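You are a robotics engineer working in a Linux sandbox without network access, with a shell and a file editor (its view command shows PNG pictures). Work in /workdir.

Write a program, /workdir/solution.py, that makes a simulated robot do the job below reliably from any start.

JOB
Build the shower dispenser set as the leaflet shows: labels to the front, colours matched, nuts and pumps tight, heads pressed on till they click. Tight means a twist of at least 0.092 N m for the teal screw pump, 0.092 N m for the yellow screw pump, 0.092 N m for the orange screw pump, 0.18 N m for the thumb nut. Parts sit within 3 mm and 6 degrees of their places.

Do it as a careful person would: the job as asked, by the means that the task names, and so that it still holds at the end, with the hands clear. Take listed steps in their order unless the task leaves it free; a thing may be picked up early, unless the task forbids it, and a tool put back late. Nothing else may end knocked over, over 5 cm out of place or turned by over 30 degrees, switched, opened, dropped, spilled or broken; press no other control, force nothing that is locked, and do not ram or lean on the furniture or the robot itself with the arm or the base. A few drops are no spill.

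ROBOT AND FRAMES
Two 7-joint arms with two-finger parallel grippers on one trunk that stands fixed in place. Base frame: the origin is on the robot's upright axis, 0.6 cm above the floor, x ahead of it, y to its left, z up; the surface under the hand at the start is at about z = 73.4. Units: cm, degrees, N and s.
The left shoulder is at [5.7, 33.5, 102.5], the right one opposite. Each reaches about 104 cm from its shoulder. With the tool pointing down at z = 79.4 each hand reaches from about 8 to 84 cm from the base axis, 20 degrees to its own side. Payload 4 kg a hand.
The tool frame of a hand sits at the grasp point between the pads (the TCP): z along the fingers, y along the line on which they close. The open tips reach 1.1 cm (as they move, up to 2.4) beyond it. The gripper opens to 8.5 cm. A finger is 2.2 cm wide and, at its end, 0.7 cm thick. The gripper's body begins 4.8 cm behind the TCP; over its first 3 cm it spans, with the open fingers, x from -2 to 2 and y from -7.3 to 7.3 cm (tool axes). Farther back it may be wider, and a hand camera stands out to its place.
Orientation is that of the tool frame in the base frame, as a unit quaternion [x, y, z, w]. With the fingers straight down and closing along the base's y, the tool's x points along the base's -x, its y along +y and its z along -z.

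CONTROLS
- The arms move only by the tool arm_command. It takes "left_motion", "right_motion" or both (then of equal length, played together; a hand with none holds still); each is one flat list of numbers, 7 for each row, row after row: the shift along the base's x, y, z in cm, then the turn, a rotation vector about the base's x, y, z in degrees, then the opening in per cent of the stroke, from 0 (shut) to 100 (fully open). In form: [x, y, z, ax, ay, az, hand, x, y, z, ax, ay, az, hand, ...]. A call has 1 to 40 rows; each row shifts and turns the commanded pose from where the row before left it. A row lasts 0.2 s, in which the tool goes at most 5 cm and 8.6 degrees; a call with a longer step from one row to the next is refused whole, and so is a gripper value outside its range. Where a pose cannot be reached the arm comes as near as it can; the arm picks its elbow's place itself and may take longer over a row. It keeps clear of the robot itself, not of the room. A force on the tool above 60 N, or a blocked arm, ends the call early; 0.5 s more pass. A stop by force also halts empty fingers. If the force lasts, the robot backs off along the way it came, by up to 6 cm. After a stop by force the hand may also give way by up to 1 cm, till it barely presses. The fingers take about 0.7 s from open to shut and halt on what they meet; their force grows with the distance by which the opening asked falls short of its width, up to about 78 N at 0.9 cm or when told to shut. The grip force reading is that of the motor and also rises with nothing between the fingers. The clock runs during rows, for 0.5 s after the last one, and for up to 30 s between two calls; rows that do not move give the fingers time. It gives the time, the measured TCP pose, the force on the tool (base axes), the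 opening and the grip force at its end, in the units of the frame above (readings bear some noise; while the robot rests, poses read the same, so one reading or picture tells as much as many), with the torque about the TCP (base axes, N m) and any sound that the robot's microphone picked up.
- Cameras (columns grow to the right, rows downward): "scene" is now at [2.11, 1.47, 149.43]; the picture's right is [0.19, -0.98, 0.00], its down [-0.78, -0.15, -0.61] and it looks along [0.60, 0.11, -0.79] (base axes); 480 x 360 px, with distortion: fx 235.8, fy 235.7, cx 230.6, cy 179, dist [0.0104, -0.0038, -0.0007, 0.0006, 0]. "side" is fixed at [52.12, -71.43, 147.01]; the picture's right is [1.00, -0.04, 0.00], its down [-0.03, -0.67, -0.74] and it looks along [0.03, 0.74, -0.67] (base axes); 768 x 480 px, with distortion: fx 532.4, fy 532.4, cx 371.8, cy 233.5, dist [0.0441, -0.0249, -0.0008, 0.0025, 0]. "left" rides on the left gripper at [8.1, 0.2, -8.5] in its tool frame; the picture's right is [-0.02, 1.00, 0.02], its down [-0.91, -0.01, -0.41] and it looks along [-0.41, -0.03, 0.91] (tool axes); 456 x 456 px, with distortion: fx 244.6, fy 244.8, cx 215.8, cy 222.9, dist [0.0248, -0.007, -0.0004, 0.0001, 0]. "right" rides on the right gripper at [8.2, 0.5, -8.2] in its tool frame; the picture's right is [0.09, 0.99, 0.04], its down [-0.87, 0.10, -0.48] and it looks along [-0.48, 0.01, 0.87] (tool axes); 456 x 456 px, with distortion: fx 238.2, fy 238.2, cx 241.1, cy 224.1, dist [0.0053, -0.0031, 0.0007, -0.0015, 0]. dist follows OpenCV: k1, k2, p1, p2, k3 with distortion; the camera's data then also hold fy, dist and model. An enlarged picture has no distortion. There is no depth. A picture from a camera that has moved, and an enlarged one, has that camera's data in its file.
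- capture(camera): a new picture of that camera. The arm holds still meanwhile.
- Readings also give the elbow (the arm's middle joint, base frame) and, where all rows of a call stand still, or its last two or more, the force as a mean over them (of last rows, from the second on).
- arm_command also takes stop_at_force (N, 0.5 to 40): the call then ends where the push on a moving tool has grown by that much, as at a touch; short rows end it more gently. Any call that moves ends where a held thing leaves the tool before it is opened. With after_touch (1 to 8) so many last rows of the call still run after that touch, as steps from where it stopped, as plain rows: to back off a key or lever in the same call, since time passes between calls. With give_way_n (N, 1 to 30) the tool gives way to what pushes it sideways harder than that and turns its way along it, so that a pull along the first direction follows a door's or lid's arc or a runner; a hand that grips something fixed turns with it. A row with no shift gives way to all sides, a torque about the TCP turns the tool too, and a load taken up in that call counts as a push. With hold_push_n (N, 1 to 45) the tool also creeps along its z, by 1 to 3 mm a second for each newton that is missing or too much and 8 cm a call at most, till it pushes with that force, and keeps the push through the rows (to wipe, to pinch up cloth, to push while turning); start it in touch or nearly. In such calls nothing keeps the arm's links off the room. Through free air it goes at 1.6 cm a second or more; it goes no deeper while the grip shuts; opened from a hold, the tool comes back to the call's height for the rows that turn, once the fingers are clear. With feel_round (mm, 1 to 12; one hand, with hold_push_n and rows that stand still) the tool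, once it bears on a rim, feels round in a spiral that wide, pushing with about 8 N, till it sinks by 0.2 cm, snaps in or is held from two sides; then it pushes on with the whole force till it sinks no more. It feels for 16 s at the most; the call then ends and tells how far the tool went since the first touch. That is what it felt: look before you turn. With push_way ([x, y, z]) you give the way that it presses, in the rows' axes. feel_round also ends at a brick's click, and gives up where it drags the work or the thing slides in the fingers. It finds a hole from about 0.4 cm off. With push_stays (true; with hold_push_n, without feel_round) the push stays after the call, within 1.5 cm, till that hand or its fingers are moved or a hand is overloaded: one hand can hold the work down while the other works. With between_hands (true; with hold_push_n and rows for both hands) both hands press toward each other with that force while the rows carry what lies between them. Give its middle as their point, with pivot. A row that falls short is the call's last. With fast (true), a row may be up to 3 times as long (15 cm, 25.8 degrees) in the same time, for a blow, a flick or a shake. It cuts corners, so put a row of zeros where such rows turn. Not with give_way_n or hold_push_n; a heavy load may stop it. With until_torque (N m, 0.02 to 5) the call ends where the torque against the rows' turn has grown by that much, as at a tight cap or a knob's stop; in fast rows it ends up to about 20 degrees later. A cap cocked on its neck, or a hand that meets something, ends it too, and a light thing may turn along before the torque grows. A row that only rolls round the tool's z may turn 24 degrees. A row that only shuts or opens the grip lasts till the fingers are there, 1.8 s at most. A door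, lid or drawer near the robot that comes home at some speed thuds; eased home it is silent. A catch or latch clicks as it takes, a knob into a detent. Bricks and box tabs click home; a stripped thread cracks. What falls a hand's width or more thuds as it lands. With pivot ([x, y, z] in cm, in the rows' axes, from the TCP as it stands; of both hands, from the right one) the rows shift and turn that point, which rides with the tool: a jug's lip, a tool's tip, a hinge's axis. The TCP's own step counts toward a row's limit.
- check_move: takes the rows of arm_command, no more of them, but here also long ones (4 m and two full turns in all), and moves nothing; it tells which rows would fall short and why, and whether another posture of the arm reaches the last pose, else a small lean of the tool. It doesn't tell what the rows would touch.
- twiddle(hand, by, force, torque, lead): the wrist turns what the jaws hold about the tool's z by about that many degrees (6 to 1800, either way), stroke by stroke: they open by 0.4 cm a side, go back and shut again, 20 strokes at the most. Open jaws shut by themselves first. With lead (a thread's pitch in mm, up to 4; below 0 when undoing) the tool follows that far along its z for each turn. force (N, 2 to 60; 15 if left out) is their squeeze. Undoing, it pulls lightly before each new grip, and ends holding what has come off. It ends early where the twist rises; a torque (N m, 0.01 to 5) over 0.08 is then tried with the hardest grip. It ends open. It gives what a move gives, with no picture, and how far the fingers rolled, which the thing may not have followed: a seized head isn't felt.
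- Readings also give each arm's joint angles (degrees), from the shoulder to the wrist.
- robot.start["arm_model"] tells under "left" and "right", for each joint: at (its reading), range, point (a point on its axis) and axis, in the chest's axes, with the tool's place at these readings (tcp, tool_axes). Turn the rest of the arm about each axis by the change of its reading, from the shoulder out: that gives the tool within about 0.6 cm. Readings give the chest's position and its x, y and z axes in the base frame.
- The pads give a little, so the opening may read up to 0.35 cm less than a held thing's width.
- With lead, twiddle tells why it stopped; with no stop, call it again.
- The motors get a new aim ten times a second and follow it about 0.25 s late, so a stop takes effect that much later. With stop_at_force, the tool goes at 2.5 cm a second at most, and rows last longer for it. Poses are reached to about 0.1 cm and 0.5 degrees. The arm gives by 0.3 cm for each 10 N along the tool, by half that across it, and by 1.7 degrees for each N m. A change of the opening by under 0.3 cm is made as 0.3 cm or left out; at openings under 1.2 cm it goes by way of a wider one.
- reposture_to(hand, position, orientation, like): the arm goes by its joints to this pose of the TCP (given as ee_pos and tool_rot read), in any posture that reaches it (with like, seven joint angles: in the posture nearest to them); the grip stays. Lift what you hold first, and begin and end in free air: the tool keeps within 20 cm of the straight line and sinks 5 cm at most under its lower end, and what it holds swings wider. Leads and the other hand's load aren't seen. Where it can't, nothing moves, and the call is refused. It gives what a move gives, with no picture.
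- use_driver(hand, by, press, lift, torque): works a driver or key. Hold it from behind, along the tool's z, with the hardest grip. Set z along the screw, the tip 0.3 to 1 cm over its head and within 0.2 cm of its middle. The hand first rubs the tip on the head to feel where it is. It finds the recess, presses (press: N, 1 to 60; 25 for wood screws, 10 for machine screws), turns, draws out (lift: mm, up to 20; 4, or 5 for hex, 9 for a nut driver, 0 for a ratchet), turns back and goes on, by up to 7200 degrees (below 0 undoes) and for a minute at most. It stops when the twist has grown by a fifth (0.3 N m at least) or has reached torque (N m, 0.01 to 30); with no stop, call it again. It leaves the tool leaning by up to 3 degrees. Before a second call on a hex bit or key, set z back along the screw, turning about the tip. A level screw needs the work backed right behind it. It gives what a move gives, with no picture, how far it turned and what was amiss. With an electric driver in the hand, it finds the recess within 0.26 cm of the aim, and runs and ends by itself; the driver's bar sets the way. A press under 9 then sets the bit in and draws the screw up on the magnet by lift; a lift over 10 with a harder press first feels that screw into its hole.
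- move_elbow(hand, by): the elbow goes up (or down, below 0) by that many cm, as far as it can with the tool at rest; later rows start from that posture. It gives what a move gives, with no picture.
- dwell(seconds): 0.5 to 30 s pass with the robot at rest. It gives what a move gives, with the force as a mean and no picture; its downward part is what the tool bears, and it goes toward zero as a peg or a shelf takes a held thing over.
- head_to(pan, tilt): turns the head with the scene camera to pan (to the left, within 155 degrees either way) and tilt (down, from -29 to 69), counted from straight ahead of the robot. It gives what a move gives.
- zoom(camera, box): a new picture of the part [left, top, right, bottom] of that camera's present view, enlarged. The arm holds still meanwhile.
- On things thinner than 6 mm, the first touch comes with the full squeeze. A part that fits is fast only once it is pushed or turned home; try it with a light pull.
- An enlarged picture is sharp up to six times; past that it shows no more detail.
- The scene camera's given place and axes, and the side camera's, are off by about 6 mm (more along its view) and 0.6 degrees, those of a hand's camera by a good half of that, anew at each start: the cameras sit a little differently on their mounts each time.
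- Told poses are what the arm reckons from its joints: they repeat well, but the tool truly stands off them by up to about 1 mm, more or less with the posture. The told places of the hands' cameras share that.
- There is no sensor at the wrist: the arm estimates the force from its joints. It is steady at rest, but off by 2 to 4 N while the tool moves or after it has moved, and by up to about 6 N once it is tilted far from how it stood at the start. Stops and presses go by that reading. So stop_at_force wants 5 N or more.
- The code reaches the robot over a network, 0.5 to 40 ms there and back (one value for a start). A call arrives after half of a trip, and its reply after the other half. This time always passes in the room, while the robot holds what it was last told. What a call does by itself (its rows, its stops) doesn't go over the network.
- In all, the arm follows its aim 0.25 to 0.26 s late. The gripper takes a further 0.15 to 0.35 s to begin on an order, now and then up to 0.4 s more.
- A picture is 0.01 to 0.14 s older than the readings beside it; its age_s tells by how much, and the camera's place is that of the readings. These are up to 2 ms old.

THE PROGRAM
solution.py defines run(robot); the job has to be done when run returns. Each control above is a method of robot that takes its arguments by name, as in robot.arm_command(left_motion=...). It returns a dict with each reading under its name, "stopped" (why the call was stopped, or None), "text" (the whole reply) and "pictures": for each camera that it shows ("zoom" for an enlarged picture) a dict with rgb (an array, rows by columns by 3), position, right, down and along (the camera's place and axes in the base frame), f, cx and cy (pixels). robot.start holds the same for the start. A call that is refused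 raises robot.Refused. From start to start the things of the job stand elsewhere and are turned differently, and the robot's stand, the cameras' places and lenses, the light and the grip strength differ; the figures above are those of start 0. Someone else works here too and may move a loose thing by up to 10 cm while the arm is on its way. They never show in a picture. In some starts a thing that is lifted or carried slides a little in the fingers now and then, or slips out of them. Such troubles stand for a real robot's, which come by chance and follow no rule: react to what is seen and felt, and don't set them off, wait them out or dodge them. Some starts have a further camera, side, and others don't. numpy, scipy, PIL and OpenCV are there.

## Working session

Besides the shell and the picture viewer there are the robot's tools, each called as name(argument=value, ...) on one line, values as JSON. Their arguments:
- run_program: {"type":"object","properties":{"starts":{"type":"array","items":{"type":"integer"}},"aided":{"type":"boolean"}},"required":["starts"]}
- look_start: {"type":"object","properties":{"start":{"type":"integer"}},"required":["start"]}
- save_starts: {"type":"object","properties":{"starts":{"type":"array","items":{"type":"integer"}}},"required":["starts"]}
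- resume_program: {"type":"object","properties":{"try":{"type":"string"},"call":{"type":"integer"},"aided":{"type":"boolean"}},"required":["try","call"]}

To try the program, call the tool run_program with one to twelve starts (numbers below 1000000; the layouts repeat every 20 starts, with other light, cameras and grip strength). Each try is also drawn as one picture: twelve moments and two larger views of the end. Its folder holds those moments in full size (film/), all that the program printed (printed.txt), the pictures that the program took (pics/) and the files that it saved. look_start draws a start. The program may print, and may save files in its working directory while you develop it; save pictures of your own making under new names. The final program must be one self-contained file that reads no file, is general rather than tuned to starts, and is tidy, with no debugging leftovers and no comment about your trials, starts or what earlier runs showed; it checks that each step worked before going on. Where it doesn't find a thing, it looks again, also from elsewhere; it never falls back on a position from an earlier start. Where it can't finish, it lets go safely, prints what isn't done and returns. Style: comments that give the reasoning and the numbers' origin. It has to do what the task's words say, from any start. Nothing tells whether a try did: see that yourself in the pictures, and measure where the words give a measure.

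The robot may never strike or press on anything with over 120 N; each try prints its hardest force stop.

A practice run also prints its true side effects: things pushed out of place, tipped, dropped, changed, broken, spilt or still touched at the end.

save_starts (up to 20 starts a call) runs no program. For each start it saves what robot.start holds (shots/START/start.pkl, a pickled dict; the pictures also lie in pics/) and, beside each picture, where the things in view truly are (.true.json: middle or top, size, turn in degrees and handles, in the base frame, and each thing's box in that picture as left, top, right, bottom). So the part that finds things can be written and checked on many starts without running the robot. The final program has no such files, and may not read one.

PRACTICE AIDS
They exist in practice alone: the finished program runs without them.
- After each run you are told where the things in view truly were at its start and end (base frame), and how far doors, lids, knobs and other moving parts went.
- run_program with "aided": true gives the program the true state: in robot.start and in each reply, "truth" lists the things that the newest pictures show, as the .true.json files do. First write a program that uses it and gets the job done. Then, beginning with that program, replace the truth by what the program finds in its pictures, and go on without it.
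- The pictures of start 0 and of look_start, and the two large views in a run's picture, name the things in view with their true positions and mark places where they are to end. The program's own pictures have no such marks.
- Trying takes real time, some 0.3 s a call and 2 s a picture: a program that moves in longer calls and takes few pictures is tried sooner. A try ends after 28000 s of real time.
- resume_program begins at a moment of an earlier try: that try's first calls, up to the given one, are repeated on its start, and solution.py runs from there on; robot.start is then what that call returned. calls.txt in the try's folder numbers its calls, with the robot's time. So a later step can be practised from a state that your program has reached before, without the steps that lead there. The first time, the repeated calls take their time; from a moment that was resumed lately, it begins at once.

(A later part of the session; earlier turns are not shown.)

```bash
cd /workdir && cat src/g_look.py; cat dev/log.py dev/x1.py dev/x3.py dev/common.py dev/aid.py
```

```text
# ---------------------------------------------------------------- looking about

COLOURS = ("teal", "yellow", "orange")
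AREA = ((20, 105), (-55, 80))       # in x and y: all of the table ahead that an arm can come near


def sliding(kind, pose, shift, degrees):
    """The doubt about a thing at rest: it can only have slid and turned, though the bar may lie askew on its rest."""
    askew = kind is BAR
    return [shift, shift, 0.3 * askew, 3 * askew, 3 * askew, degrees * bool(kind.period or upset(pose)), 0]


def plainest(kind, pose):
    """Of the poses in which the thing looks the same, the one that is nearest to one of its lies."""
    if kind in (NUT, BAR) and pose.tilt > 90:
        pose = pose @ Pose(R=turn((180, 0, 0)))
    spins = [pose @ upright((0, 0, 0), spin) for spin in range(0, 360 if upset(pose) == 1 else 1, kind.period or 1)]
    return max(spins, key=lambda spun: spun.R[2, 1])


def best_of(rated_bodies):
    return max(rated_bodies, key=lambda pair: pair[1], default=(None, 0.0))


class Lookout:
    """Moves the cameras about and keeps the bench up to date."""

    def __init__(self, robot):
        self.link = Link(robot)
        self.arms = [Arm(self.link, side) for side in ("left", "right")]

        def coloured(name, kind):
            return [Thing(f"{colour} {name}", kind, colour) for colour in COLOURS]

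        # Big things come first: what they explain in a picture can't be mistaken for a small thing.
        things = [Thing("leaflet", LEAFLET, "white"), Thing("carton", CARTON, "purple"), *coloured("flask", FLASK),
                  Thing("rack", RACK, "wood"), *coloured("pump", PUMP), Thing("bamboo grid", GRID, "wood"),
                  Thing("drip dish", DISH, "white"), Thing("lock bar", BAR, "grey"), *coloured("head", HEAD),
                  Thing("first thumb nut", NUT, "brass"), Thing("second thumb nut", NUT, "brass")]
        self.things = {thing.name: thing for thing in things}
        self.bench = Bench(self.arms, things)
        self.doubtful = set()       # things that need a close look before they are touched
        self.order = None           # the colours from left to right
        self.pad_views = {}

    def cruise(self, arm, pose):
        if arm.load is None and arm.wound_up:
            arm.unwind(self.bench.table + 37)       # it may sink by 5 cm, and the leaflet is 28 cm high
        arm.move(*self.bench.route(arm, pose))

    def park(self, arm):
        if norm(arm.pose.p - arm.rest.p) > 2:
            self.cruise(arm, arm.rest)

    def travel(self, arm, pose):
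        for other in self.arms:
            if other is not arm:
                self.park(other)
        self.cruise(arm, pose)

    def calibrate(self, arm):
        """Find where the hand's camera really sits, from how it sees the finger pads. Returns whether that worked."""
        width = arm.width
        views = [arm.photo(arm.pose(lattice((-1.7, 1.7), side * (width / 2 + np.array([-0.7, 1.3])),
                                            tip_reach(width) + np.array([-4.3, 0.5])))).from_tool() for side in (-1, 1)]
        pads, share = align(Body(pads_shape(width), Pose()), views, [0.8] * 6 + [0])
        if share > 0.65:
            self.pad_views[arm] = views
            arm.correct_camera(pads.pose.inv(), views)
        return share > 0.65

    def get_ready(self):
        for arm in self.arms:
            arm.grip(STROKE)
            # The pads are dark: they stand out best over the table, but something dark may lie behind them.
            for pose in (arm.pose, arm.rest, tool_pose((45, 40 * arm.sign, 104), 90 * arm.sign)):
                if norm(pose.p - arm.pose.p) > 1:
                    self.travel(arm, pose)
                if self.calibrate(arm):
                    break
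            else:
                raise Setback(f"the {arm.side} camera does not see its fingers")
        self.survey()

    def view_of(self, arm, body, points=None):
        """A picture of the hand's camera, with all that may hide the body in it."""
        view = arm.photo(points)
        view.screens = [*self.bench.bodies(body), Body(hand_shape(view.width), view.tool)]
        if arm.load is not None and body is not arm.load:
            view.screens.append(arm.load.at(view.tool @ arm.load.pose))
        return view

    def tell_colours(self, views):
        x, y, width, depth = cv2.boundingRect(self.bench.top)
        spots = lattice(range(x, x + width), range(y, y + depth), [self.bench.table])
        spots = spots[[cv2.pointPolygonTest(self.bench.top, spot[:2].tolist(), True) > -3 for spot in spots]]
        if sum(view.shows(spots).sum() for view in views) < 20:
            spots = views[0].on_level(lattice(*[range(8, min(views[0].rgb.shape[:2]), 16)] * 2, [0])[:, :2], self.bench.table)
        table_rgb = median_colour(views, spots)
        for view in views:
            view.paints = Paints(view.rgb, table_rgb)

    def viewpoints(self, point, offsets, arms=None):
        """Pairs of an arm and a clear tool pose from which its camera sees the point, so many cm off to the side."""
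        for offset, arm, yaw in itertools.product(offsets, arms or self.arms, range(0, 360, 20)):
            pose = tool_pose(point + (arm.mount.p[0] - offset) * heading(yaw), yaw).at_height(self.bench.table + HEADROOM + 2.6)
            if arm.can_reach(pose) and self.bench.clearance([pose], STROKE)[0] > 3:
                yield arm, pose

    def go_round(self, point, offsets, side, arms=None):
        """Take a hand's camera to three viewpoints far apart, one of them near `side`; yields the arm at each."""
        options = list(self.viewpoints(point, offsets, arms)) or list(self.viewpoints(point, (22, 28), arms))
        if not options:
            raise Setback("neither arm can come near enough to look")
        arm = max(self.arms, key=lambda arm: sum(other is arm for other, _ in options))
        poses = [pose for other, pose in options if other is arm]
        eyes = np.array([pose(arm.mount.p) for pose in poses])
        chosen = [np.argmin(norm(eyes - side))]
        for _ in range(2):
            chosen.append(np.argmax(np.min([norm(eyes - eyes[k]) for k in chosen], 0)))
        for k in sorted(chosen, key=lambda k: arm.roll(poses[k]), reverse=bool(arm.roll_now > 180)):
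            self.travel(arm, poses[k])
            if arm.opening < STROKE:
                arm.grip(STROKE)
            yield arm

    def overview(self):
        """The whole table from the head, put together from six enlarged pictures."""
        for arm in self.arms:
            self.park(arm)
        self.link.call("head_to", pan=10, tilt=52)
        size = np.array(self.link.robot.start["pictures"]["scene"]["rgb"].shape[1::-1]) - 1.0
        pictures = [enlarge(self.link, "scene", size * (x, y), 0.17 * size) for y in (0.335, 0.665) for x in (0.171, 0.5, 0.829)]
        view = mosaic([View(picture, told_pose(picture)) for picture in pictures])
        view.paints = Paints(view.rgb, median_colour([view], lattice(range(45, 80, 2), range(-25, 50, 2), [self.bench.table])))
        return view

    def lying(self, kind):
        """A body for each way in which such a thing can lie; first, the way in which it is laid out."""
        size = 1.0 if kind is CARTON else self.bench.stand.size
        lies = [((0, 0, 0), kind.perch), *((lie, 0) for lie in ((0, 0, 0),) * (kind is BAR) + kind.lies)]
        return [Body(kind.shape, Pose(R=turn(lie)), size).put_on(self.bench.table + size * height) for lie, height in lies]

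    def locate(self, thing, body, span, views, doubt, area=AREA, tries=5):
        guesses = likeliest(level_guesses(body, span, thing.paint, views[0], area), tries, thing.kind.period)
        return best_of(rated(body.at(pose), views, doubt, thing.paint) for pose in guesses)

    def locate_lying(self, thing, bodies, views, area=AREA, tries=5):
        return best_of(self.locate(thing, body, 360 if upset(body.pose) == 1 else thing.kind.period, views,
                                   sliding(thing.kind, body.pose, 1.3, 12), area, tries) for body in bodies)

    def measure_stand(self):
        """Fit the stand from close by with both hands' cameras, and those to it. Returns the views.

        That also gives the table's height and the size of the whole set.
        """
        stand = self.bench.stand
        by_arm = {arm: [self.view_of(arm, stand, stand.around(1.5)) for offsets in ((17, 12), (2, 6))
                        for _ in self.go_round(stand.pose.p, offsets, stand([0, -20, 30]), [arm])]
                  for arm in self.arms if any(self.viewpoints(stand.pose.p, [6], [arm]))}
        views = sum(by_arm.values(), [])
        stand, share = align(stand, views, [1.8, 1.8, 1.3, 0, 0, 4, 0.06]) if views else (stand, 0)
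        if share < 0.3:
            raise Setback("the stand is not where the head's camera saw it")
        self.bench.stand, corrections = adjust_cameras(stand, [(self.pad_views[arm], by_arm[arm]) for arm in by_arm])
        self.bench.table = self.bench.stand.pose.p[2]
        for arm, correction in zip(by_arm, corrections):
            arm.correct_camera(correction, self.pad_views[arm] + by_arm[arm])
        return views

    def refit_stand(self, views):
        stand, share = align(self.bench.stand, views, [1.8, 1.8, 0, 0, 0, 10, 0])
        if share < 0.3:
            raise Setback("the stand has moved")
        self.bench.stand = stand

    def survey(self):
        """Find the stand and every loose thing, or see that they are still where they were."""
        bench, leaflet, view = self.bench, self.things["leaflet"], self.overview()
        first = self.order is None
        if first:
            # The leaflet's board faces the robot and rises at 59 degrees. Nothing else stands as high as the hands travel.
            board = Body(LEAFLET.shape, upright(bench.table * UP, -150) @ Pose(R=turn((59, 0, 0))), 1.07)
            leaflet.body, _ = self.locate(leaflet, board, 120, [view], [3, 3, 0, 0, 0, 8, 0.09])
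            bench.stand = Body(STAND.shape, Pose(bench.table * UP), 1.02)
        doubt = [1.5, 1.5, 0, 0, 0, 8, 0.08]
        stand, score = best_of([self.locate(Thing("stand", STAND, "black"), bench.stand, 360, [view], doubt),
                                rated(bench.stand, [view], doubt, "black")])
        if score < 0.2 or leaflet.body is None:
            raise Setback("the stand or the leaflet is not in sight")
        if first:
            bench.stand = stand
            close_views = self.measure_stand()
        else:
            bench.stand = bench.stand.at(stand.pose)
            self.refit_stand([self.view_of(arm, bench.stand, bench.stand.around(1.5))
                              for arm in self.go_round(stand.pose.p, (17, 10, 2), np.zeros(3))])
        # The stand is now known well enough to correct the place of the head's camera by it.
        seen, _ = align(bench.stand, [view], [2.5, 2.5, 1.5, 0, 0, 2, 0])
        view.pose = bench.stand.pose @ seen.pose.inv() @ view.pose
        leaflet.body, _ = align(leaflet.body.put_on(bench.table), [view], [3, 3, 0, 0, 0, 3, 0.04])

        loose = [thing for thing in bench.things if thing is not leaflet]
        for thing in loose:
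            if thing.body is not None:
                body, score = rated(thing.body, [view.behind(bench.bodies(thing.body))],
                                    sliding(thing.kind, thing.body.pose, 0.7, 4), thing.paint)
                thing.body = body if score > 0.4 else None
        for thing in loose:
            if thing.body is None:
                views, (usual, *others) = [view.behind(bench.bodies())], self.lying(thing.kind)
                body, score = self.locate_lying(thing, [usual], views)
                if not first or score < 0.5 or thing.kind is CARTON:
                    self.doubtful.add(thing)
                    body, score = best_of([(body, score + 0.05), self.locate_lying(thing, others, views)])
                thing.body = body if score > 0.3 else None
        if first:
            feet = [body.corners[:, :2] for body in bench.bodies(self.things["carton"].body) if body is not leaflet.body]
            bench.top = cv2.convexHull(np.vstack(feet).astype(np.float32))
            self.read_order(view.behind(bench.bodies(leaflet.body)), close_views)

    def read_order(self, overview, stand_views):
        """The colours' order, from the leaflet's view from above, its fourth step, and the strips on the pockets."""
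        self.tell_colours(stand_views)
        printed = [[(6.15 + 3.35 * k, 5.8, 0), (13.2 + 1.47 * k, 21.9 - 0.3 * k, 0)] for k in range(3)]
        strips = [self.bench.stand(lattice(x + np.linspace(-2, 2, 9), [ROW_Y - 2.65], [2.9])) for x in (-PITCH, 0, PITCH)]

        def evidence(k, colour):
            return (painted(overview, colour, self.things["leaflet"].body(printed[k])).sum()
                    + max(painted(view.behind([self.bench.stand]), colour, strips[k]).mean() for view in stand_views))

        self.order = max(itertools.permutations(COLOURS), key=lambda order: sum(map(evidence, range(3), order)))

    def inspect(self, part, region):
        """Look at a region from three sides. Returns the part's body as it lies there, or None."""
        kind, place = part.kind, np.r_[region.mean(0)[:2], self.bench.table]
        views = [self.view_of(arm, part.body, region) for arm in self.go_round(place, (13, 6), np.zeros(3))]
        self.tell_colours(views)
        bodies = self.lying(kind)
        area = list(zip(region.min(0)[:2], region.max(0)[:2]))
        body, score = best_of(self.locate_lying(part, bodies, views[k:] + views[:k], area, 2) for k in (0, 1))
        middle = painted_spot(part.paint, views, place)
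        if middle is not None:
            guesses = likeliest(tumbled_guesses(bodies[0], [body.pose.R for body in bodies], part.paint, views, middle), 6, kind.period)
            tumbled = [rated(bodies[0].at(pose), views, [1, 1, 1, 15, 15, 15, 0], part.paint) for pose in guesses]
            # A free fit always finds a few more edges than one that has to lie flat on the table.
            body, score = best_of([(body, score), *((body, score - 0.06) for body, score in tumbled)])
        if score < 0.3:
            return None
        return body.at(plainest(kind, body.pose)).put_on(max(body.foot, self.bench.table))

    def find(self, part, last_seen):
        """Make sure how the part lies: look where it is believed to be, where it was last, and then all over the table."""
        x, y, width, depth = cv2.boundingRect(self.bench.top)
        spots = lattice(range(x + 6, x + width + 6, 22), range(y, y + depth + 11, 22), [self.bench.table])
        last_seen = np.r_[last_seen[:2], self.bench.table]
        for spot in (None, last_seen, *spots[np.argsort(norm(spots - last_seen))]):
            if spot is not None and any(self.viewpoints(spot, [22])):
                part.body = self.inspect(part, spot + lattice((-13, 13), (-13, 13), [0]))
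            if part.body is not None:
                part.body = self.inspect(part, part.body.around(3))
            if part.body is not None:
                self.doubtful.discard(part)
                return
        raise Setback("it is nowhere to be seen")

    def faces_shown(self, flask, eye, shows):
        """For the front of a flask and the faces on from it: points on a label's upper half, and how well they show."""
        for k in range(4):
            face = flask.at(flask.pose @ upright((0, 0, 0), 90 * k))
            points = face(lattice(np.linspace(-1.1, 1.1, 5), [-2.21], np.linspace(5.6, 7.2, 5)))
            facing = face.pose.R[:, 1] @ unit(points.mean(0) - eye)
            points = points[shows(points)] if facing > 0.22 else []     # the gloss hides the colour at flatter angles
            yield points, facing * (len(points) >= 10)

    def label_votes(self, part, view):
        """For each face of a flask: above 0 if the view shows the white label on it, below 0 if the flask's colour."""
        self.tell_colours([view])
        return np.array([facing and facing * (1 - 2 * painted(view, part.paint, points).mean())
                         for points, facing in self.faces_shown(part.body, view.pose.p, view.shows)])

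    def read_label(self, part):
        """Look round a flask till its label's face is known, and make that its front. Returns whether that worked."""
        votes, others = np.zeros(4), self.bench.bodies(part.body)
        options = list(self.viewpoints(part.body.pose.p, (12, 19, 26)))

        def gain(option):
            arm, pose = option
            eye = pose(arm.mount.p)
            faces = self.faces_shown(part.body, eye, lambda points: ~np.any([body.hides(points, eye, 0.4) for body in others], 0))
            return np.minimum([facing for _, facing in faces], 0.4) @ (votes > -0.15) * (1 - norm(pose.p - arm.pose.p) / 600)

        for _ in range(4):
            if not options or gain(best := max(options, key=gain)) == 0:
                break
            options.remove(best)
            arm, pose = best
            self.travel(arm, pose)
            arm.grip(STROKE)
            votes += self.label_votes(part, self.look(arm, part, 1.5, 10))
            if votes.max() > 0.15 or (np.sort(votes)[2] < -0.15 and votes.max() >= 0):
                part.body = part.body.at(part.body.pose @ upright((0, 0, 0), 90 * votes.argmax()))
                return True
        return False

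    def look(self, arm, part, shift, degrees):
        """See that the part is about where it was, and where exactly."""
        region = part.body.around(shift)
        if part.kind is PUMP and not upset(part.body.pose):
            region[:, 2] = np.maximum(region[:, 2], part.body.pose.p[2])      # its tube is out of sight
        view = self.view_of(arm, part.body, region)
        body, share = align(part.body, [view], sliding(part.kind, part.body.pose, shift, degrees))
        part.body = body if share > 0.38 else None
        if part.body is None:
            raise Setback("it is no longer where it was")
        return view

np.set_printoptions(precision=2,suppress=True,linewidth=200)
import sys, traceback
_align=align; _N=[0]; _CALLS=[0]
def _draw(v,*bs):
    k=2 if v.rgb.shape[1]<700 else 1
    im=cv2.resize((255*(v.rgb/255.)**0.75).astype(np.uint8),None,fx=k,fy=k,interpolation=cv2.INTER_CUBIC)
    for b in bs:
        if b is None: continue
        _,pix,_,w=b.trace(v)
        for p in pix[w>0]: cv2.circle(im,tuple(int(x) for x in np.round(((p+.5)*k-.5)*16)),10*k,(255,0,0),-1,cv2.LINE_AA,4)
    return im
def align(body,views,doubt,pivot=None,paint=None):
    t=time.process_time(); b,q=_align(body,views,doubt,pivot,paint)
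    who=sys._getframe(1).f_code.co_name
    if views[0].tool is None or who=='rated': return b,q
    _N[0]+=1
    print('   fit%03d %s q=%.2f'%(_N[0],who,q),'d',step_between(body.pose,b.pose),'at',b.pose.p,'yaw %.1f size %.3f %.1fs'%(b.pose.yaw,b.size,time.process_time()-t))
    cv2.imwrite('fit%03d.jpg'%_N[0],np.hstack([_draw(v,b) for v in views[:4]])[...,::-1])
    return b,q
_adj=adjust_cameras
def adjust_cameras(body,cams):
    b,c=_adj(body,cams); print('adjust z %.2f size %.4f'%(b.pose.p[2],b.size),[turn_of(x.R) for x in c]); return b,c
_call=Link.call
VERBOSE=[False]
def _logged(self,name,**a):
    r=_call(self,name,**a); _CALLS[0]+=1
    if name not in('zoom','capture'):
        odd=[l for l in r['text'].split('\n') if not l.startswith(('t:','left_','right_','chest','head pan','left joints allow','right joints allow'))]
        side=a.get('hand') or ('left' if 'left_motion' in a else 'right')
        if odd or VERBOSE[0]: print('   #%d t=%.0f %s'%(_CALLS[0],r.get('t',0),name),{k:v for k,v in a.items() if 'motion' not in k},side[0],r.get(side+'_ee_pos'),'F',r.get(side+'_contact_force'),'M',r.get(side+'_moment'),'w',r.get(side+'_grip_width'),r.get(side+'_gripper_force'),' | '.join(odd).replace("the force on the tool changed by as much as was asked; the commanded pose now lies on the row's line, as far along as the tool got",'force'))
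    return r
Link.call=_logged
def spy(cls,name,after):
    f=getattr(cls,name)
    def g(self,*a,**k):
        r=f(self,*a,**k); after(self,r,*a); return r
    setattr(cls,name,g)
def pp(p): return '%s yaw %.0f tilt %.0f'%(p.p,p.yaw,p.tilt)
_V={}
spy(Lookout,'overview',lambda s,r:_V.update(over=r))
def _survey(s,r):
    _N[0]+=1; v=_V['over']
    cv2.imwrite('fit%03d.jpg'%_N[0],_draw(v,*s.bench.bodies())[...,::-1]); pickle.dump(dumpv(v),open('over%03d.pkl'%_N[0],'wb'))
    print('survey fit%03d'%_N[0],s.order,'missing',[t.name for t in s.bench.things if t.body is None],'doubtful',[t.name for t in s.doubtful])
spy(Lookout,'survey',_survey)
_unw=Arm.unwind
def _u(s,h):
    a=s.reading('joint angles'); _unw(s,h); print('UNWIND',s.side,a,s.reading('joint angles'))
Arm.unwind=_u
spy(Lookout,'locate_lying',lambda s,r,t,bodies,*a:print('%s(%d) %.2f'%(t.name,len(bodies),r[1]),end='; '))
spy(Lookout,'tell_colours',lambda s,r,views:_V.update(views=views))
def _inspect(s,r,part,region):
    _N[0]+=1; cv2.imwrite('fit%03d.jpg'%_N[0],np.hstack([_draw(v,r) for v in _V['views']])[...,::-1])
    pickle.dump(([dumpv(v) for v in _V['views']],part.name,region,state(s)),open('insp%03d.pkl'%_N[0],'wb'))
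    print('inspect fit%03d'%_N[0],part.name,r and pp(r.pose))
spy(Lookout,'inspect',_inspect)
spy(Lookout,'label_votes',lambda s,r,part,v:print('   votes',r,[round(float(f),2) for _,f in s.faces_shown(part.body,v.pose.p,v.shows)]))
spy(Bench,'plan_move',lambda s,g,part,goals,*a:print('plan',part.name,g.arm.side,'cost %.1f w %.1f lean %.0f'%(g.cost,g.width,180-g.tool.tilt),'' if g.goal in goals else 'RELAY','to',pp(g.goal)))
spy(Bench,'plan_screwing',lambda s,r,*a:print('screw',r[0].arm.side,r[1],'lean %.0f'%(180-r[0].tool.tilt)))
spy(Job,'nip_up',lambda s,r,*a:print('   nip went %.0f twist %.2f'%r,'turned',[round(t.turned) for t in s.bench.things if t.turned]))
spy(Job,'lower',lambda s,r,arm,k,seat:print('   lower',r,step_between(s.aim(arm,seat),arm.pose),arm.reading('contact_force')))
spy(Job,'press_on',lambda s,r,arm,aim:print('   press',r,step_between(aim,arm.pose),arm.reading('contact_force')))
spy(Job,'sits',lambda s,r,part,place,*a:a or print('check',part.name,r,pp(s.seat_pose(Pose(place)).inv()@part.body.pose)))
def state(job):
    b=job.bench; f=lambda x:None if x is None else (x.pose.p,x.pose.R,x.size)
    return dict(top=b.top,table=b.table,stand=f(b.stand),order=job.order,things={p.name:(f(p.body),p.turned) for p in b.things},doubtful=[t.name for t in job.doubtful],last=job.last_seen,
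      arms=[(a.correction.p,a.correction.R,a.told_mount.p,a.told_mount.R,a.opening,f(a.load),a.source and (a.source.p,a.source.R)) for a in job.arms],calls=_CALLS[0],
      now={k:v for k,v in job.link.now.items() if k!='pictures'})
def save(job,tag):
    pickle.dump(state(job),open(f'state_{tag}.pkl','wb'))
    print('== saved',tag,'call',_CALLS[0],'t',job.link.now['t'])
def restore(robot,path,d=None):
    import os
    d=d or pickle.load(open(path,'rb')); now=dict(robot.start)
    robot.start.update(pickle.load(open(os.path.dirname(path)+'/start.pkl','rb'))); job=Job(robot); job.link.now.update(d['now']); job.link.now.update({k:v for k,v in now.items() if k!='pictures'})
    g=lambda sh,x:None if x is None else Body(sh,Pose(x[0],x[1]),x[2])
    b=job.bench; b.table=d['table']; b.top=d['top']; job.order=d['order']; job.last_seen=d['last']; shape=STAND.shape
    for name,place in job.steps():
        if name not in d['things']: shape=shape.holding(job.things[name].kind.shape,np.array(place)); b.things.remove(job.things[name])
    b.stand=g(shape,d['stand']); job.doubtful={job.things[n] for n in d['doubtful']}
    for p in b.things: p.body=g(p.kind.shape,d['things'][p.name][0]); p.turned=d['things'][p.name][1]
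    left=[job.things[n] for n,_ in job.steps() if n in d['things']]
    for a,x in zip(job.arms,d['arms']):
        a.correction=Pose(x[0],x[1]); a.told_mount=Pose(x[2],x[3]); a.opening=x[4]; a.load=None if x[5] is None else g(left[0].kind.shape,x[5]); a.source=x[6] and Pose(*x[6])
    _CALLS[0]=d['calls']
    return job
def quiet():
    sys.stdout=open('log.txt','w',buffering=1)
def say(*a):
    print(*a); print(*a,file=sys.__stderr__)
_inst=Job.install; _SB=[]
def _install(self,part,place):
    try: _inst(self,part,place)
    except Setback as e:
        _SB.append(f'{part.name}: {e}'); print('SETBACK',''.join(traceback.format_tb(e.__traceback__)[-3:]).replace('\n',' ')[:600])
        if isinstance(e,Slip): self.last_seen=e.place
        save(self,'sb%d'%len(_SB)); raise
    save(self,part.name.replace(' ','_'))
Job.install=_install
def finish(job,only=None):
    t0=time.time(); pickle.dump({k:v for k,v in job.link.robot.start.items()},open('start.pkl','wb'))
    try:
        if job.order is None: job.get_ready(); save(job,'ready')
        for name,place in job.steps():
            if job.things[name] in job.bench.things:
                job.persist(job.things[name],place)
                if name==only: break
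        for a in job.arms: job.park(a)
        say('DONE',_SB,'%.0fs'%(time.time()-t0))
    except Exception as e:
        print(traceback.format_exc()); say('FAILED',repr(e),_SB)
def run(robot):
    quiet(); finish(Job(robot))
def run(robot):
    job=restore(robot,'/workdir/runs/019_start32/state_sb1.pkl'); arm=job.arms[0]
    b=Body(FLASK.shape,upright([67.71,29.66,74.55],5.3),job.bench.stand.size)
    def shot(tag):
        v=job.view_of(arm,b,b.around(0.5)); c,q=_align(b,[v],[.5,.5,.5,0,0,3,0]); print(tag,job.link.now['t'],arm.pose.p,'q %.2f'%q,step_between(b.pose,c.pose),job.link.now['pictures']['zoom'].get('age_s'))
    shot('now'); low=arm.pose
    job.link.call('dwell',seconds=1); shot('dwell')
    for k in range(2):
        arm.move(low.raised(6.4)); shot('high')
        arm.move(low); shot('low'); shot('again'); job.link.call('dwell',seconds=0.5); shot('dwell')

import pickle, time
def dumpv(v):
    return dict(rgb=v.rgb,f=v.f,cx=v.centre[0],cy=v.centre[1],p=v.pose.p,R=v.pose.R,tp=None if v.tool is None else v.tool.p,tR=None if v.tool is None else v.tool.R,w=v.width)
def loadv(d):
    return View(d,Pose(d['p'],d['R']),None if d['tp'] is None else Pose(d['tp'],d['tR']),d['w'])
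def cube(c,r):
    return np.array(c)+np.array(list(itertools.product((-1,1),repeat=3)))*r

import sys
NAMES={'drip dish':'drip dish','bamboo drip grid':'bamboo grid','lock bar':'lock bar','shampoo refill flask':'teal flask','conditioner refill flask':'yellow flask','shower gel refill flask':'orange flask'}
for c in COLOURS: NAMES[c+' screw pump']=c+' pump'; NAMES[c+' pump head']=c+' head'
def tpose(t):
    p=upright([*t['centre'][:2],t['foot_top_z'][0]],t['yaw'])
    if 'head' in t['name']: p=p@Pose([0,(t['size'][1]-t['size'][0])/2,0])
    if 'screw' in t['name']: p=p.raised(t['size'][2]*(1-3.29/11.8))
    return p
```

```bash
cd /workdir && cat src/d_shapes.py; cat env.py lg
```

```text
# ---------------------------------------------------------------- the things

def pads_shape(width):
    """The edges of both finger pads that the hand's own camera sees, in the tool frame."""
    shape, tip = Shape(), tip_reach(width)
    heel, bend = tip - 3.75, tip - 0.5
    for side in (-1, 1):
        face, seam, back = (side * (width / 2 + depth) for depth in (0, 0.16, 0.665))
        for x, y in ((1.095, seam), (1.095, back), (-1.11, face)):
            shape.line((x, y, heel), (x, y, bend), 20)
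        shape.line((-0.6, face, tip), (0.6, face, tip), 10)
        shape.line((0.595, face, bend), (0.595, back, bend), 10, 1, 0.5, (1, 0, 1))
        shape.line((1.095, seam, heel), (1.095, back, heel), 10)
        shape.line((-1.11, face, heel), (-1.11, seam, heel), 3)
    return shape


@functools.cache
def hand_balls(width):
    """Balls (rows of centre and radius) that cover the fingers, their links, the wrist and the camera."""
    tip, half = tip_reach(width), width / 2
    rods = [((0, 0, -11), (0, 0, -14), 4.2), ((0, 0, -17), (0, 0, -31), 5.0),
            ((8.3, 0, -10), (7, 0, -13), 3.0), ((6, -2.5, -18), (6, 2.5, -18), 3.0)]
    for side in (-1, 1):
        rods.append(((0, side * (half + 0.55), tip - 1.4), (0, side * (half + 0.85), tip - 3.6), 0.62))
        for x in (-0.75, 0, 0.75):
            rods.append(((x, side * (half + 0.33), tip - 0.4), (x, side * (half + 0.33), tip - 3.6), 0.35))
        for x in (-0.8, 0.8):
            knuckle = (x, side * (half + 2.3), tip - 5.2)
            rods += [((x, side * (half + 1), tip - 4.8), knuckle, 0.9), (knuckle, (x, side * 5.8, -8), 0.9)]
    return np.array([[*centre, radius] for a, b, radius in rods
                     for centre in np.linspace(a, b, int(norm(np.subtract(a, b)) / radius / 1.3) + 2)])


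def hand_shape(width):
    """What the gripper hides from its camera, in the tool frame."""
    shape, tip = Shape(), tip_reach(width)
    shape.box(3.7, 4.2, -31.0, -7.5)
    for side in (-1, 1):
        shape.box(1.1, 0.34, tip - 3.8, tip, (0, side * (width / 2 + 0.33)))
        shape.box(0.8, 0.75, tip - 3.8, tip - 0.5, (0, side * (width / 2 + 0.75)))
        shape.box(1.9, 1.7, -8.0, tip - 3.8, (0, side * (width / 2 + 1.7)))
    return shape


# The parts' measures (cm) were taken from close pictures of a set whose stand is 25.14 cm long.
# Sets differ by one common factor, which is fitted on the stand. Each frame has its origin in
# the middle of the part's foot, and the front toward -y.
PLATE = 0.98                # top of the stand's plate: floor of the pockets and of the dish's frame
DISH_Y, ROW_Y = -2.906, 2.81
PITCH, POST_X = 6.19, 11.026
DISH_FLOOR = 0.38
BAR_SEAT, BAR_THICK, STUD_TOP = 9.96, 0.5, 11.5
NECK_TOP = 10.81
RACK_TOP = 9.87
STEM_TOP, TUBE = 3.29, 8.5
PUMP_SEAT, HEAD_SEAT = 10.53, 12.92


def walls(shape, half_x, half_y, thick, top, at=(0, 0)):
    """Four walls round a hollow with these inner half sides."""
    for side in (-1, 1):
        shape.box(half_x + thick, thick / 2, 0, top, (at[0], at[1] + side * (half_y + thick / 2)))
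        shape.box(thick / 2, half_y + thick, 0, top, (at[0] + side * (half_x + thick / 2), at[1]))


def lattice(xs, ys, zs):
    return np.array(list(itertools.product(xs, ys, zs)), float)


def stand_shape():
    """The floor is as dark as the stand, which is told from it by the bare table all round."""
    shape = Shape(lattice((-11.7, -10, 10, 11.7), (-5, -3, -1, 1, 5), [PLATE]),
                  np.vstack([lattice((-15.5, 15.5), (-5, 0, 5), [0]), lattice((-12, -6, 0, 6, 12), (-9, 9), [0])]))
    shape.frame(12.57, 5.894, PLATE, (40, 24), rounding=0.19)
    shape.frame(12.57, 5.894, 0, (20, 12), rounding=0.19, facing=-1, weight=0.5)
    shape.box(12.47, 5.8, 0.05, PLATE - 0.04)
    shape.frame(8.8, 2.205, 1.17, (20, 8), (0, DISH_Y), 0.4)
    shape.frame(9.08, 2.485, 1.35, (20, 8), (0, DISH_Y), 0.4)
    walls(shape, 8.8, 2.205, 0.28, 1.17, (0, DISH_Y))
    for x in (-PITCH, 0, PITCH):
        shape.frame(2.576, 2.576, 3.49, (8, 8), (x, ROW_Y), 0.6)
        shape.frame(2.278, 2.278, 3.336, (8, 8), (x, ROW_Y), 0.4)
        walls(shape, 2.278, 2.278, 0.298, 3.336, (x, ROW_Y))
    for x in (-POST_X, POST_X):
        shape.drum(0.573, PLATE, BAR_SEAT, 20, (x, ROW_Y))
        shape.ring(0.573, BAR_SEAT, 16, (x, ROW_Y))
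        shape.drum(0.293, BAR_SEAT, STUD_TOP - 0.1, 6, (x, ROW_Y))
        shape.ring(0.19, STUD_TOP, 8, (x, ROW_Y))
    return shape


def dish_shape():
    shape = Shape(lattice(np.linspace(-8, 8, 9), (-1.4, 0, 1.4), [0.9]))
    shape.frame(8.703, 2.131, 1.37, (40, 16))
    shape.frame(8.41, 1.835, 1.27, (40, 16), weight=0.7)
    shape.frame(8.675, 2.1, 0.03, (30, 12), weight=0.5)
    shape.frame(8.41, 1.835, DISH_FLOOR, (30, 12), weight=0.4)
    walls(shape, 8.41, 1.835, 0.28, 1.27)
    shape.box(8.41, 1.835, 0, DISH_FLOOR)
    return shape


def grid_shape():
    shape = Shape(lattice(np.linspace(-7.8, 7.8, 9), (-1.248, 0, 1.248), [1.3]))
    for y in (-1.248, 0, 1.248):
        shape.frame(8.29, 0.47, 1.33, (30, 6), (0, y))
        shape.frame(8.29, 0.47, 0.42, (20, 4), (0, y), 0.4)
        shape.box(8.29, 0.47, 0.42, 1.33, (0, y))
    for x in (-6.73, 6.73):
        shape.frame(0.56, 1.77, 0.02, (4, 8), (x, 0), 0.5)
        shape.box(0.56, 1.77, 0, 0.42, (x, 0))
    return shape


def bar_shape():
    shape = Shape(lattice((-11.8, -9.5, -8.3, -3.1, 3.1, 8.3, 9.5, 11.8), (-1.3, 0, 1.3), [BAR_THICK]))
    shape.frame(12.266, 1.92, BAR_THICK, (50, 14))
    shape.frame(12.266, 1.92, 0, (40, 10), weight=0.5)
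    shape.box(12.266, 1.92, 0, BAR_THICK)
    for x in (-PITCH, 0, PITCH):
        shape.ring(1.252, BAR_THICK, 30, (x, 0))
    for x in (-POST_X, POST_X):
        shape.ring(0.358, BAR_THICK, 16, (x, 0))
    return shape


def flask_shape():
    shape = Shape(np.vstack([lattice((-1.3, 0, 1.3), (-1.3, 0, 1.3), [8.8]), lattice((-1.3, 1.3), (-1.3, 1.3), [1])]))
    half, rounding, shoulder = 2.21, 0.66, 8.98
    flat = half - rounding
    shape.frame(half, half, shoulder, (12, 12), rounding=rounding)
    shape.frame(half, half, 0, (8, 8), rounding=rounding, facing=-1, weight=0.4)
    for x, y in itertools.product((-flat, flat), repeat=2):
        shape.line((x, y, rounding), (x, y, shoulder - rounding), 20, 1, rounding, (x, y, 0))
    shape.box(half, flat, rounding, shoulder - rounding)
    shape.box(flat, half, rounding, shoulder - rounding)
    shape.box(flat, flat, 0, shoulder)
    shape.drum(1.165, shoulder, NECK_TOP, 8)
    shape.ring(1.128, NECK_TOP, 24)
    shape.ring(0.912, NECK_TOP, 24)
    return shape


def nut_shape():
    shape = Shape(lattice((-0.55, 0.55), (-0.55, 0.55), (0.3, 1.1)))
    shape.drum(1.18, 0, 1.16, 6)
    for z, weight in ((1.16, 1.0), (0, 0.5)):
        shape.ring(1.2, z, 48, weight=weight)
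        shape.ring(0.396, z, 24, weight=weight)
    return shape


def pump_shape():
    shape = Shape(lattice((-0.8, 0.8), (-0.8, 0.8), (0.4, 1.3)))
    shape.drum(1.43, 0, 1.54, 8)
    shape.drum(1.252, 1.54, 1.74, 0)
    shape.ring(1.43, 0, 48, weight=0.6)
    shape.ring(1.43, 1.54, 48)
    shape.ring(1.252, 1.74, 48, weight=0.4)
    shape.drum(0.39, 1.74, STEM_TOP - 0.1, 10)
    shape.ring(0.39, 1.74, 16)
    shape.ring(0.39, STEM_TOP - 0.1, 16, weight=0.6)
    shape.drum(0.22, -TUBE, 0, 12, weight=0.4)
    shape.ring(0.22, -TUBE, 4, weight=0.4)
    return shape


def head_shape():
    shape = Shape(np.vstack([lattice((-0.55, 0.55), (-0.55, 0.55), (0.4, 1.6)), lattice([0], (-1.7, -2.3, -2.9), [1.4])]))
    shape.drum(1.053, 0, 1.70, 8)
    shape.drum(0.917, 1.70, 1.83, 0)
    shape.ring(1.053, 0, 40, weight=0.5)
    shape.ring(1.053, 1.70, 40, weight=0.5)
    shape.ring(0.917, 1.83, 40)
    for x, z in itertools.product((-1, 1), repeat=2):
        shape.line((0.238 * x, -1.2, 1.37 + 0.153 * z), (0.238 * x, -3.15, 1.37 + 0.153 * z), 14, 1, 0.12, (x, 0, z))
    for z in (-1, 1):
        shape.line((-0.238, -3.15, 1.37 + 0.153 * z), (0.238, -3.15, 1.37 + 0.153 * z), 5, 1, 0.12, (0, -1, z))
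    shape.box(0.33, 1.11, 1.125, 1.615, (0, -2.11))
    return shape


def rack_shape():
    shape = Shape(lattice((-8.5, -3.1, 3.1, 8.5), (-1.5, 0, 1.5), [RACK_TOP]))
    for half_y, foot, top in ((3.33, 0, 0.97), (2.1, 9.16, RACK_TOP)):
        shape.frame(9.19, half_y, top, (30, 10))
        shape.frame(9.19, half_y, foot, (20, 6), weight=0.5)
        shape.box(9.19, half_y, foot, top)
    for x in (-1, 1):
        shape.box(0.49, 2.1, 0, RACK_TOP, (8.7 * x, 0))
        for y in (-2.1, 2.1):
            shape.line((9.19 * x, y, 1), (9.19 * x, y, 9.2), 12)
            shape.line((8.21 * x, y, 1), (8.21 * x, y, 9.2), 12)
    return shape


def leaflet_shape():
    """The board lies in the x-y plane, its lower edge along x."""
    shape = Shape(np.vstack([lattice((-17, -2, 18), (2, 5, 8), [0]), lattice((-13.5, -4.5, 4.5), [23.5], [0])]))
    shape.frame(19.72, 14.1, 0, (40, 30), (0, 14.1))
    shape.frame(6.8, 3.15, 0, (24, 12), (9.5, 4.3))        # the dark view from above
    shape.box(19.72, 14.1, -4, 0, (0, 14.1))
    return shape


def carton_shape():
    """The carton of refill pouches: purple, but for a label over the lower part of its front."""
    shape = Shape(lattice((-5, -2.5, 0, 2.5, 5), (-3, 0, 2.5), [14.5]))
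    for z, weight in ((0, 0.5), (15.6, 1.0)):
        shape.frame(6.63, 3.75, z, (14, 10), weight=weight)
    for x, y in itertools.product((-6.63, 6.63), (-3.75, 3.75)):
        shape.line((x, y, 0), (x, y, 15.6), 14)
    shape.line((-6.63, -3.75, 12.5), (6.63, -3.75, 12.5), 14)
    shape.box(6.63, 3.75, 0, 15.6)
    return shape
import glob,sys
for _f in sorted(glob.glob('/workdir/src/*.py'))+['/workdir/dev/common.py']:
    exec(compile(open(_f).read(),_f,'exec'))
def sheet(ims,out='pics/m.png',cols=4,size=None,labels=None):
    ims=[cv2.resize(i,(size,int(size*i.shape[0]/i.shape[1])),interpolation=cv2.INTER_AREA if size<i.shape[1] else cv2.INTER_CUBIC) if size else i for i in ims]
    w=max(i.shape[1] for i in ims);h=max(i.shape[0] for i in ims)
    W=np.zeros((h*((len(ims)+cols-1)//cols),w*min(cols,len(ims)),3),np.uint8)
    for k,i in enumerate(ims):
        i=np.ascontiguousarray(i).copy(); cv2.putText(i,str(labels[k] if labels else k),(3,14),0,0.5,(255,0,0),1)
        W[k//cols*h:k//cols*h+i.shape[0],k%cols*w:k%cols*w+i.shape[1]]=i
    cv2.imwrite(out,W[...,::-1])
def gam(i,g=0.6): return (255*(i/255.)**g).astype(np.uint8)
np.set_printoptions(precision=3,suppress=True,linewidth=170)
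import json,os
def pic(path):
    d=json.load(open(path.replace('.png','.json'))); d['rgb']=cv2.imread(path)[...,::-1].copy(); return d
def over_from(folder,first):
    ps=[pic(f'{folder}/pics/{k:03d}_zoom.png') for k in range(first,first+6)]
    v=mosaic([View(p,told_pose(p)) for p in ps])
    v.paints=Paints(v.rgb, median_colour([v], lattice(range(45, 80, 2), range(-25, 50, 2), [74.0])))
    return v
def draw(v,*bs,k=None):
    k=k or (2 if v.rgb.shape[1]<700 else 1)
    im=cv2.resize((255*(v.rgb/255.)**0.75).astype(np.uint8),None,fx=k,fy=k,interpolation=cv2.INTER_CUBIC)
    for b in bs:
        if b is None: continue
        _,pix,_,w=b.trace(v)
        for p in pix[w>0]: cv2.circle(im,tuple(int(x) for x in np.round(((p+.5)*k-.5)*16)),10*k,(255,0,0),-1,cv2.LINE_AA,4)
    return im
#!/bin/sh
# lg run tail-lines
grep -v "^  File\|^    \S\|^Traceback" runs/$1/log.txt | sed 's/^SETBACK.*/SETBACK/; s/ size [0-9.]* / /; s/  */ /g' | tail -${2:-40} | cut -c1-${3:-330}
```

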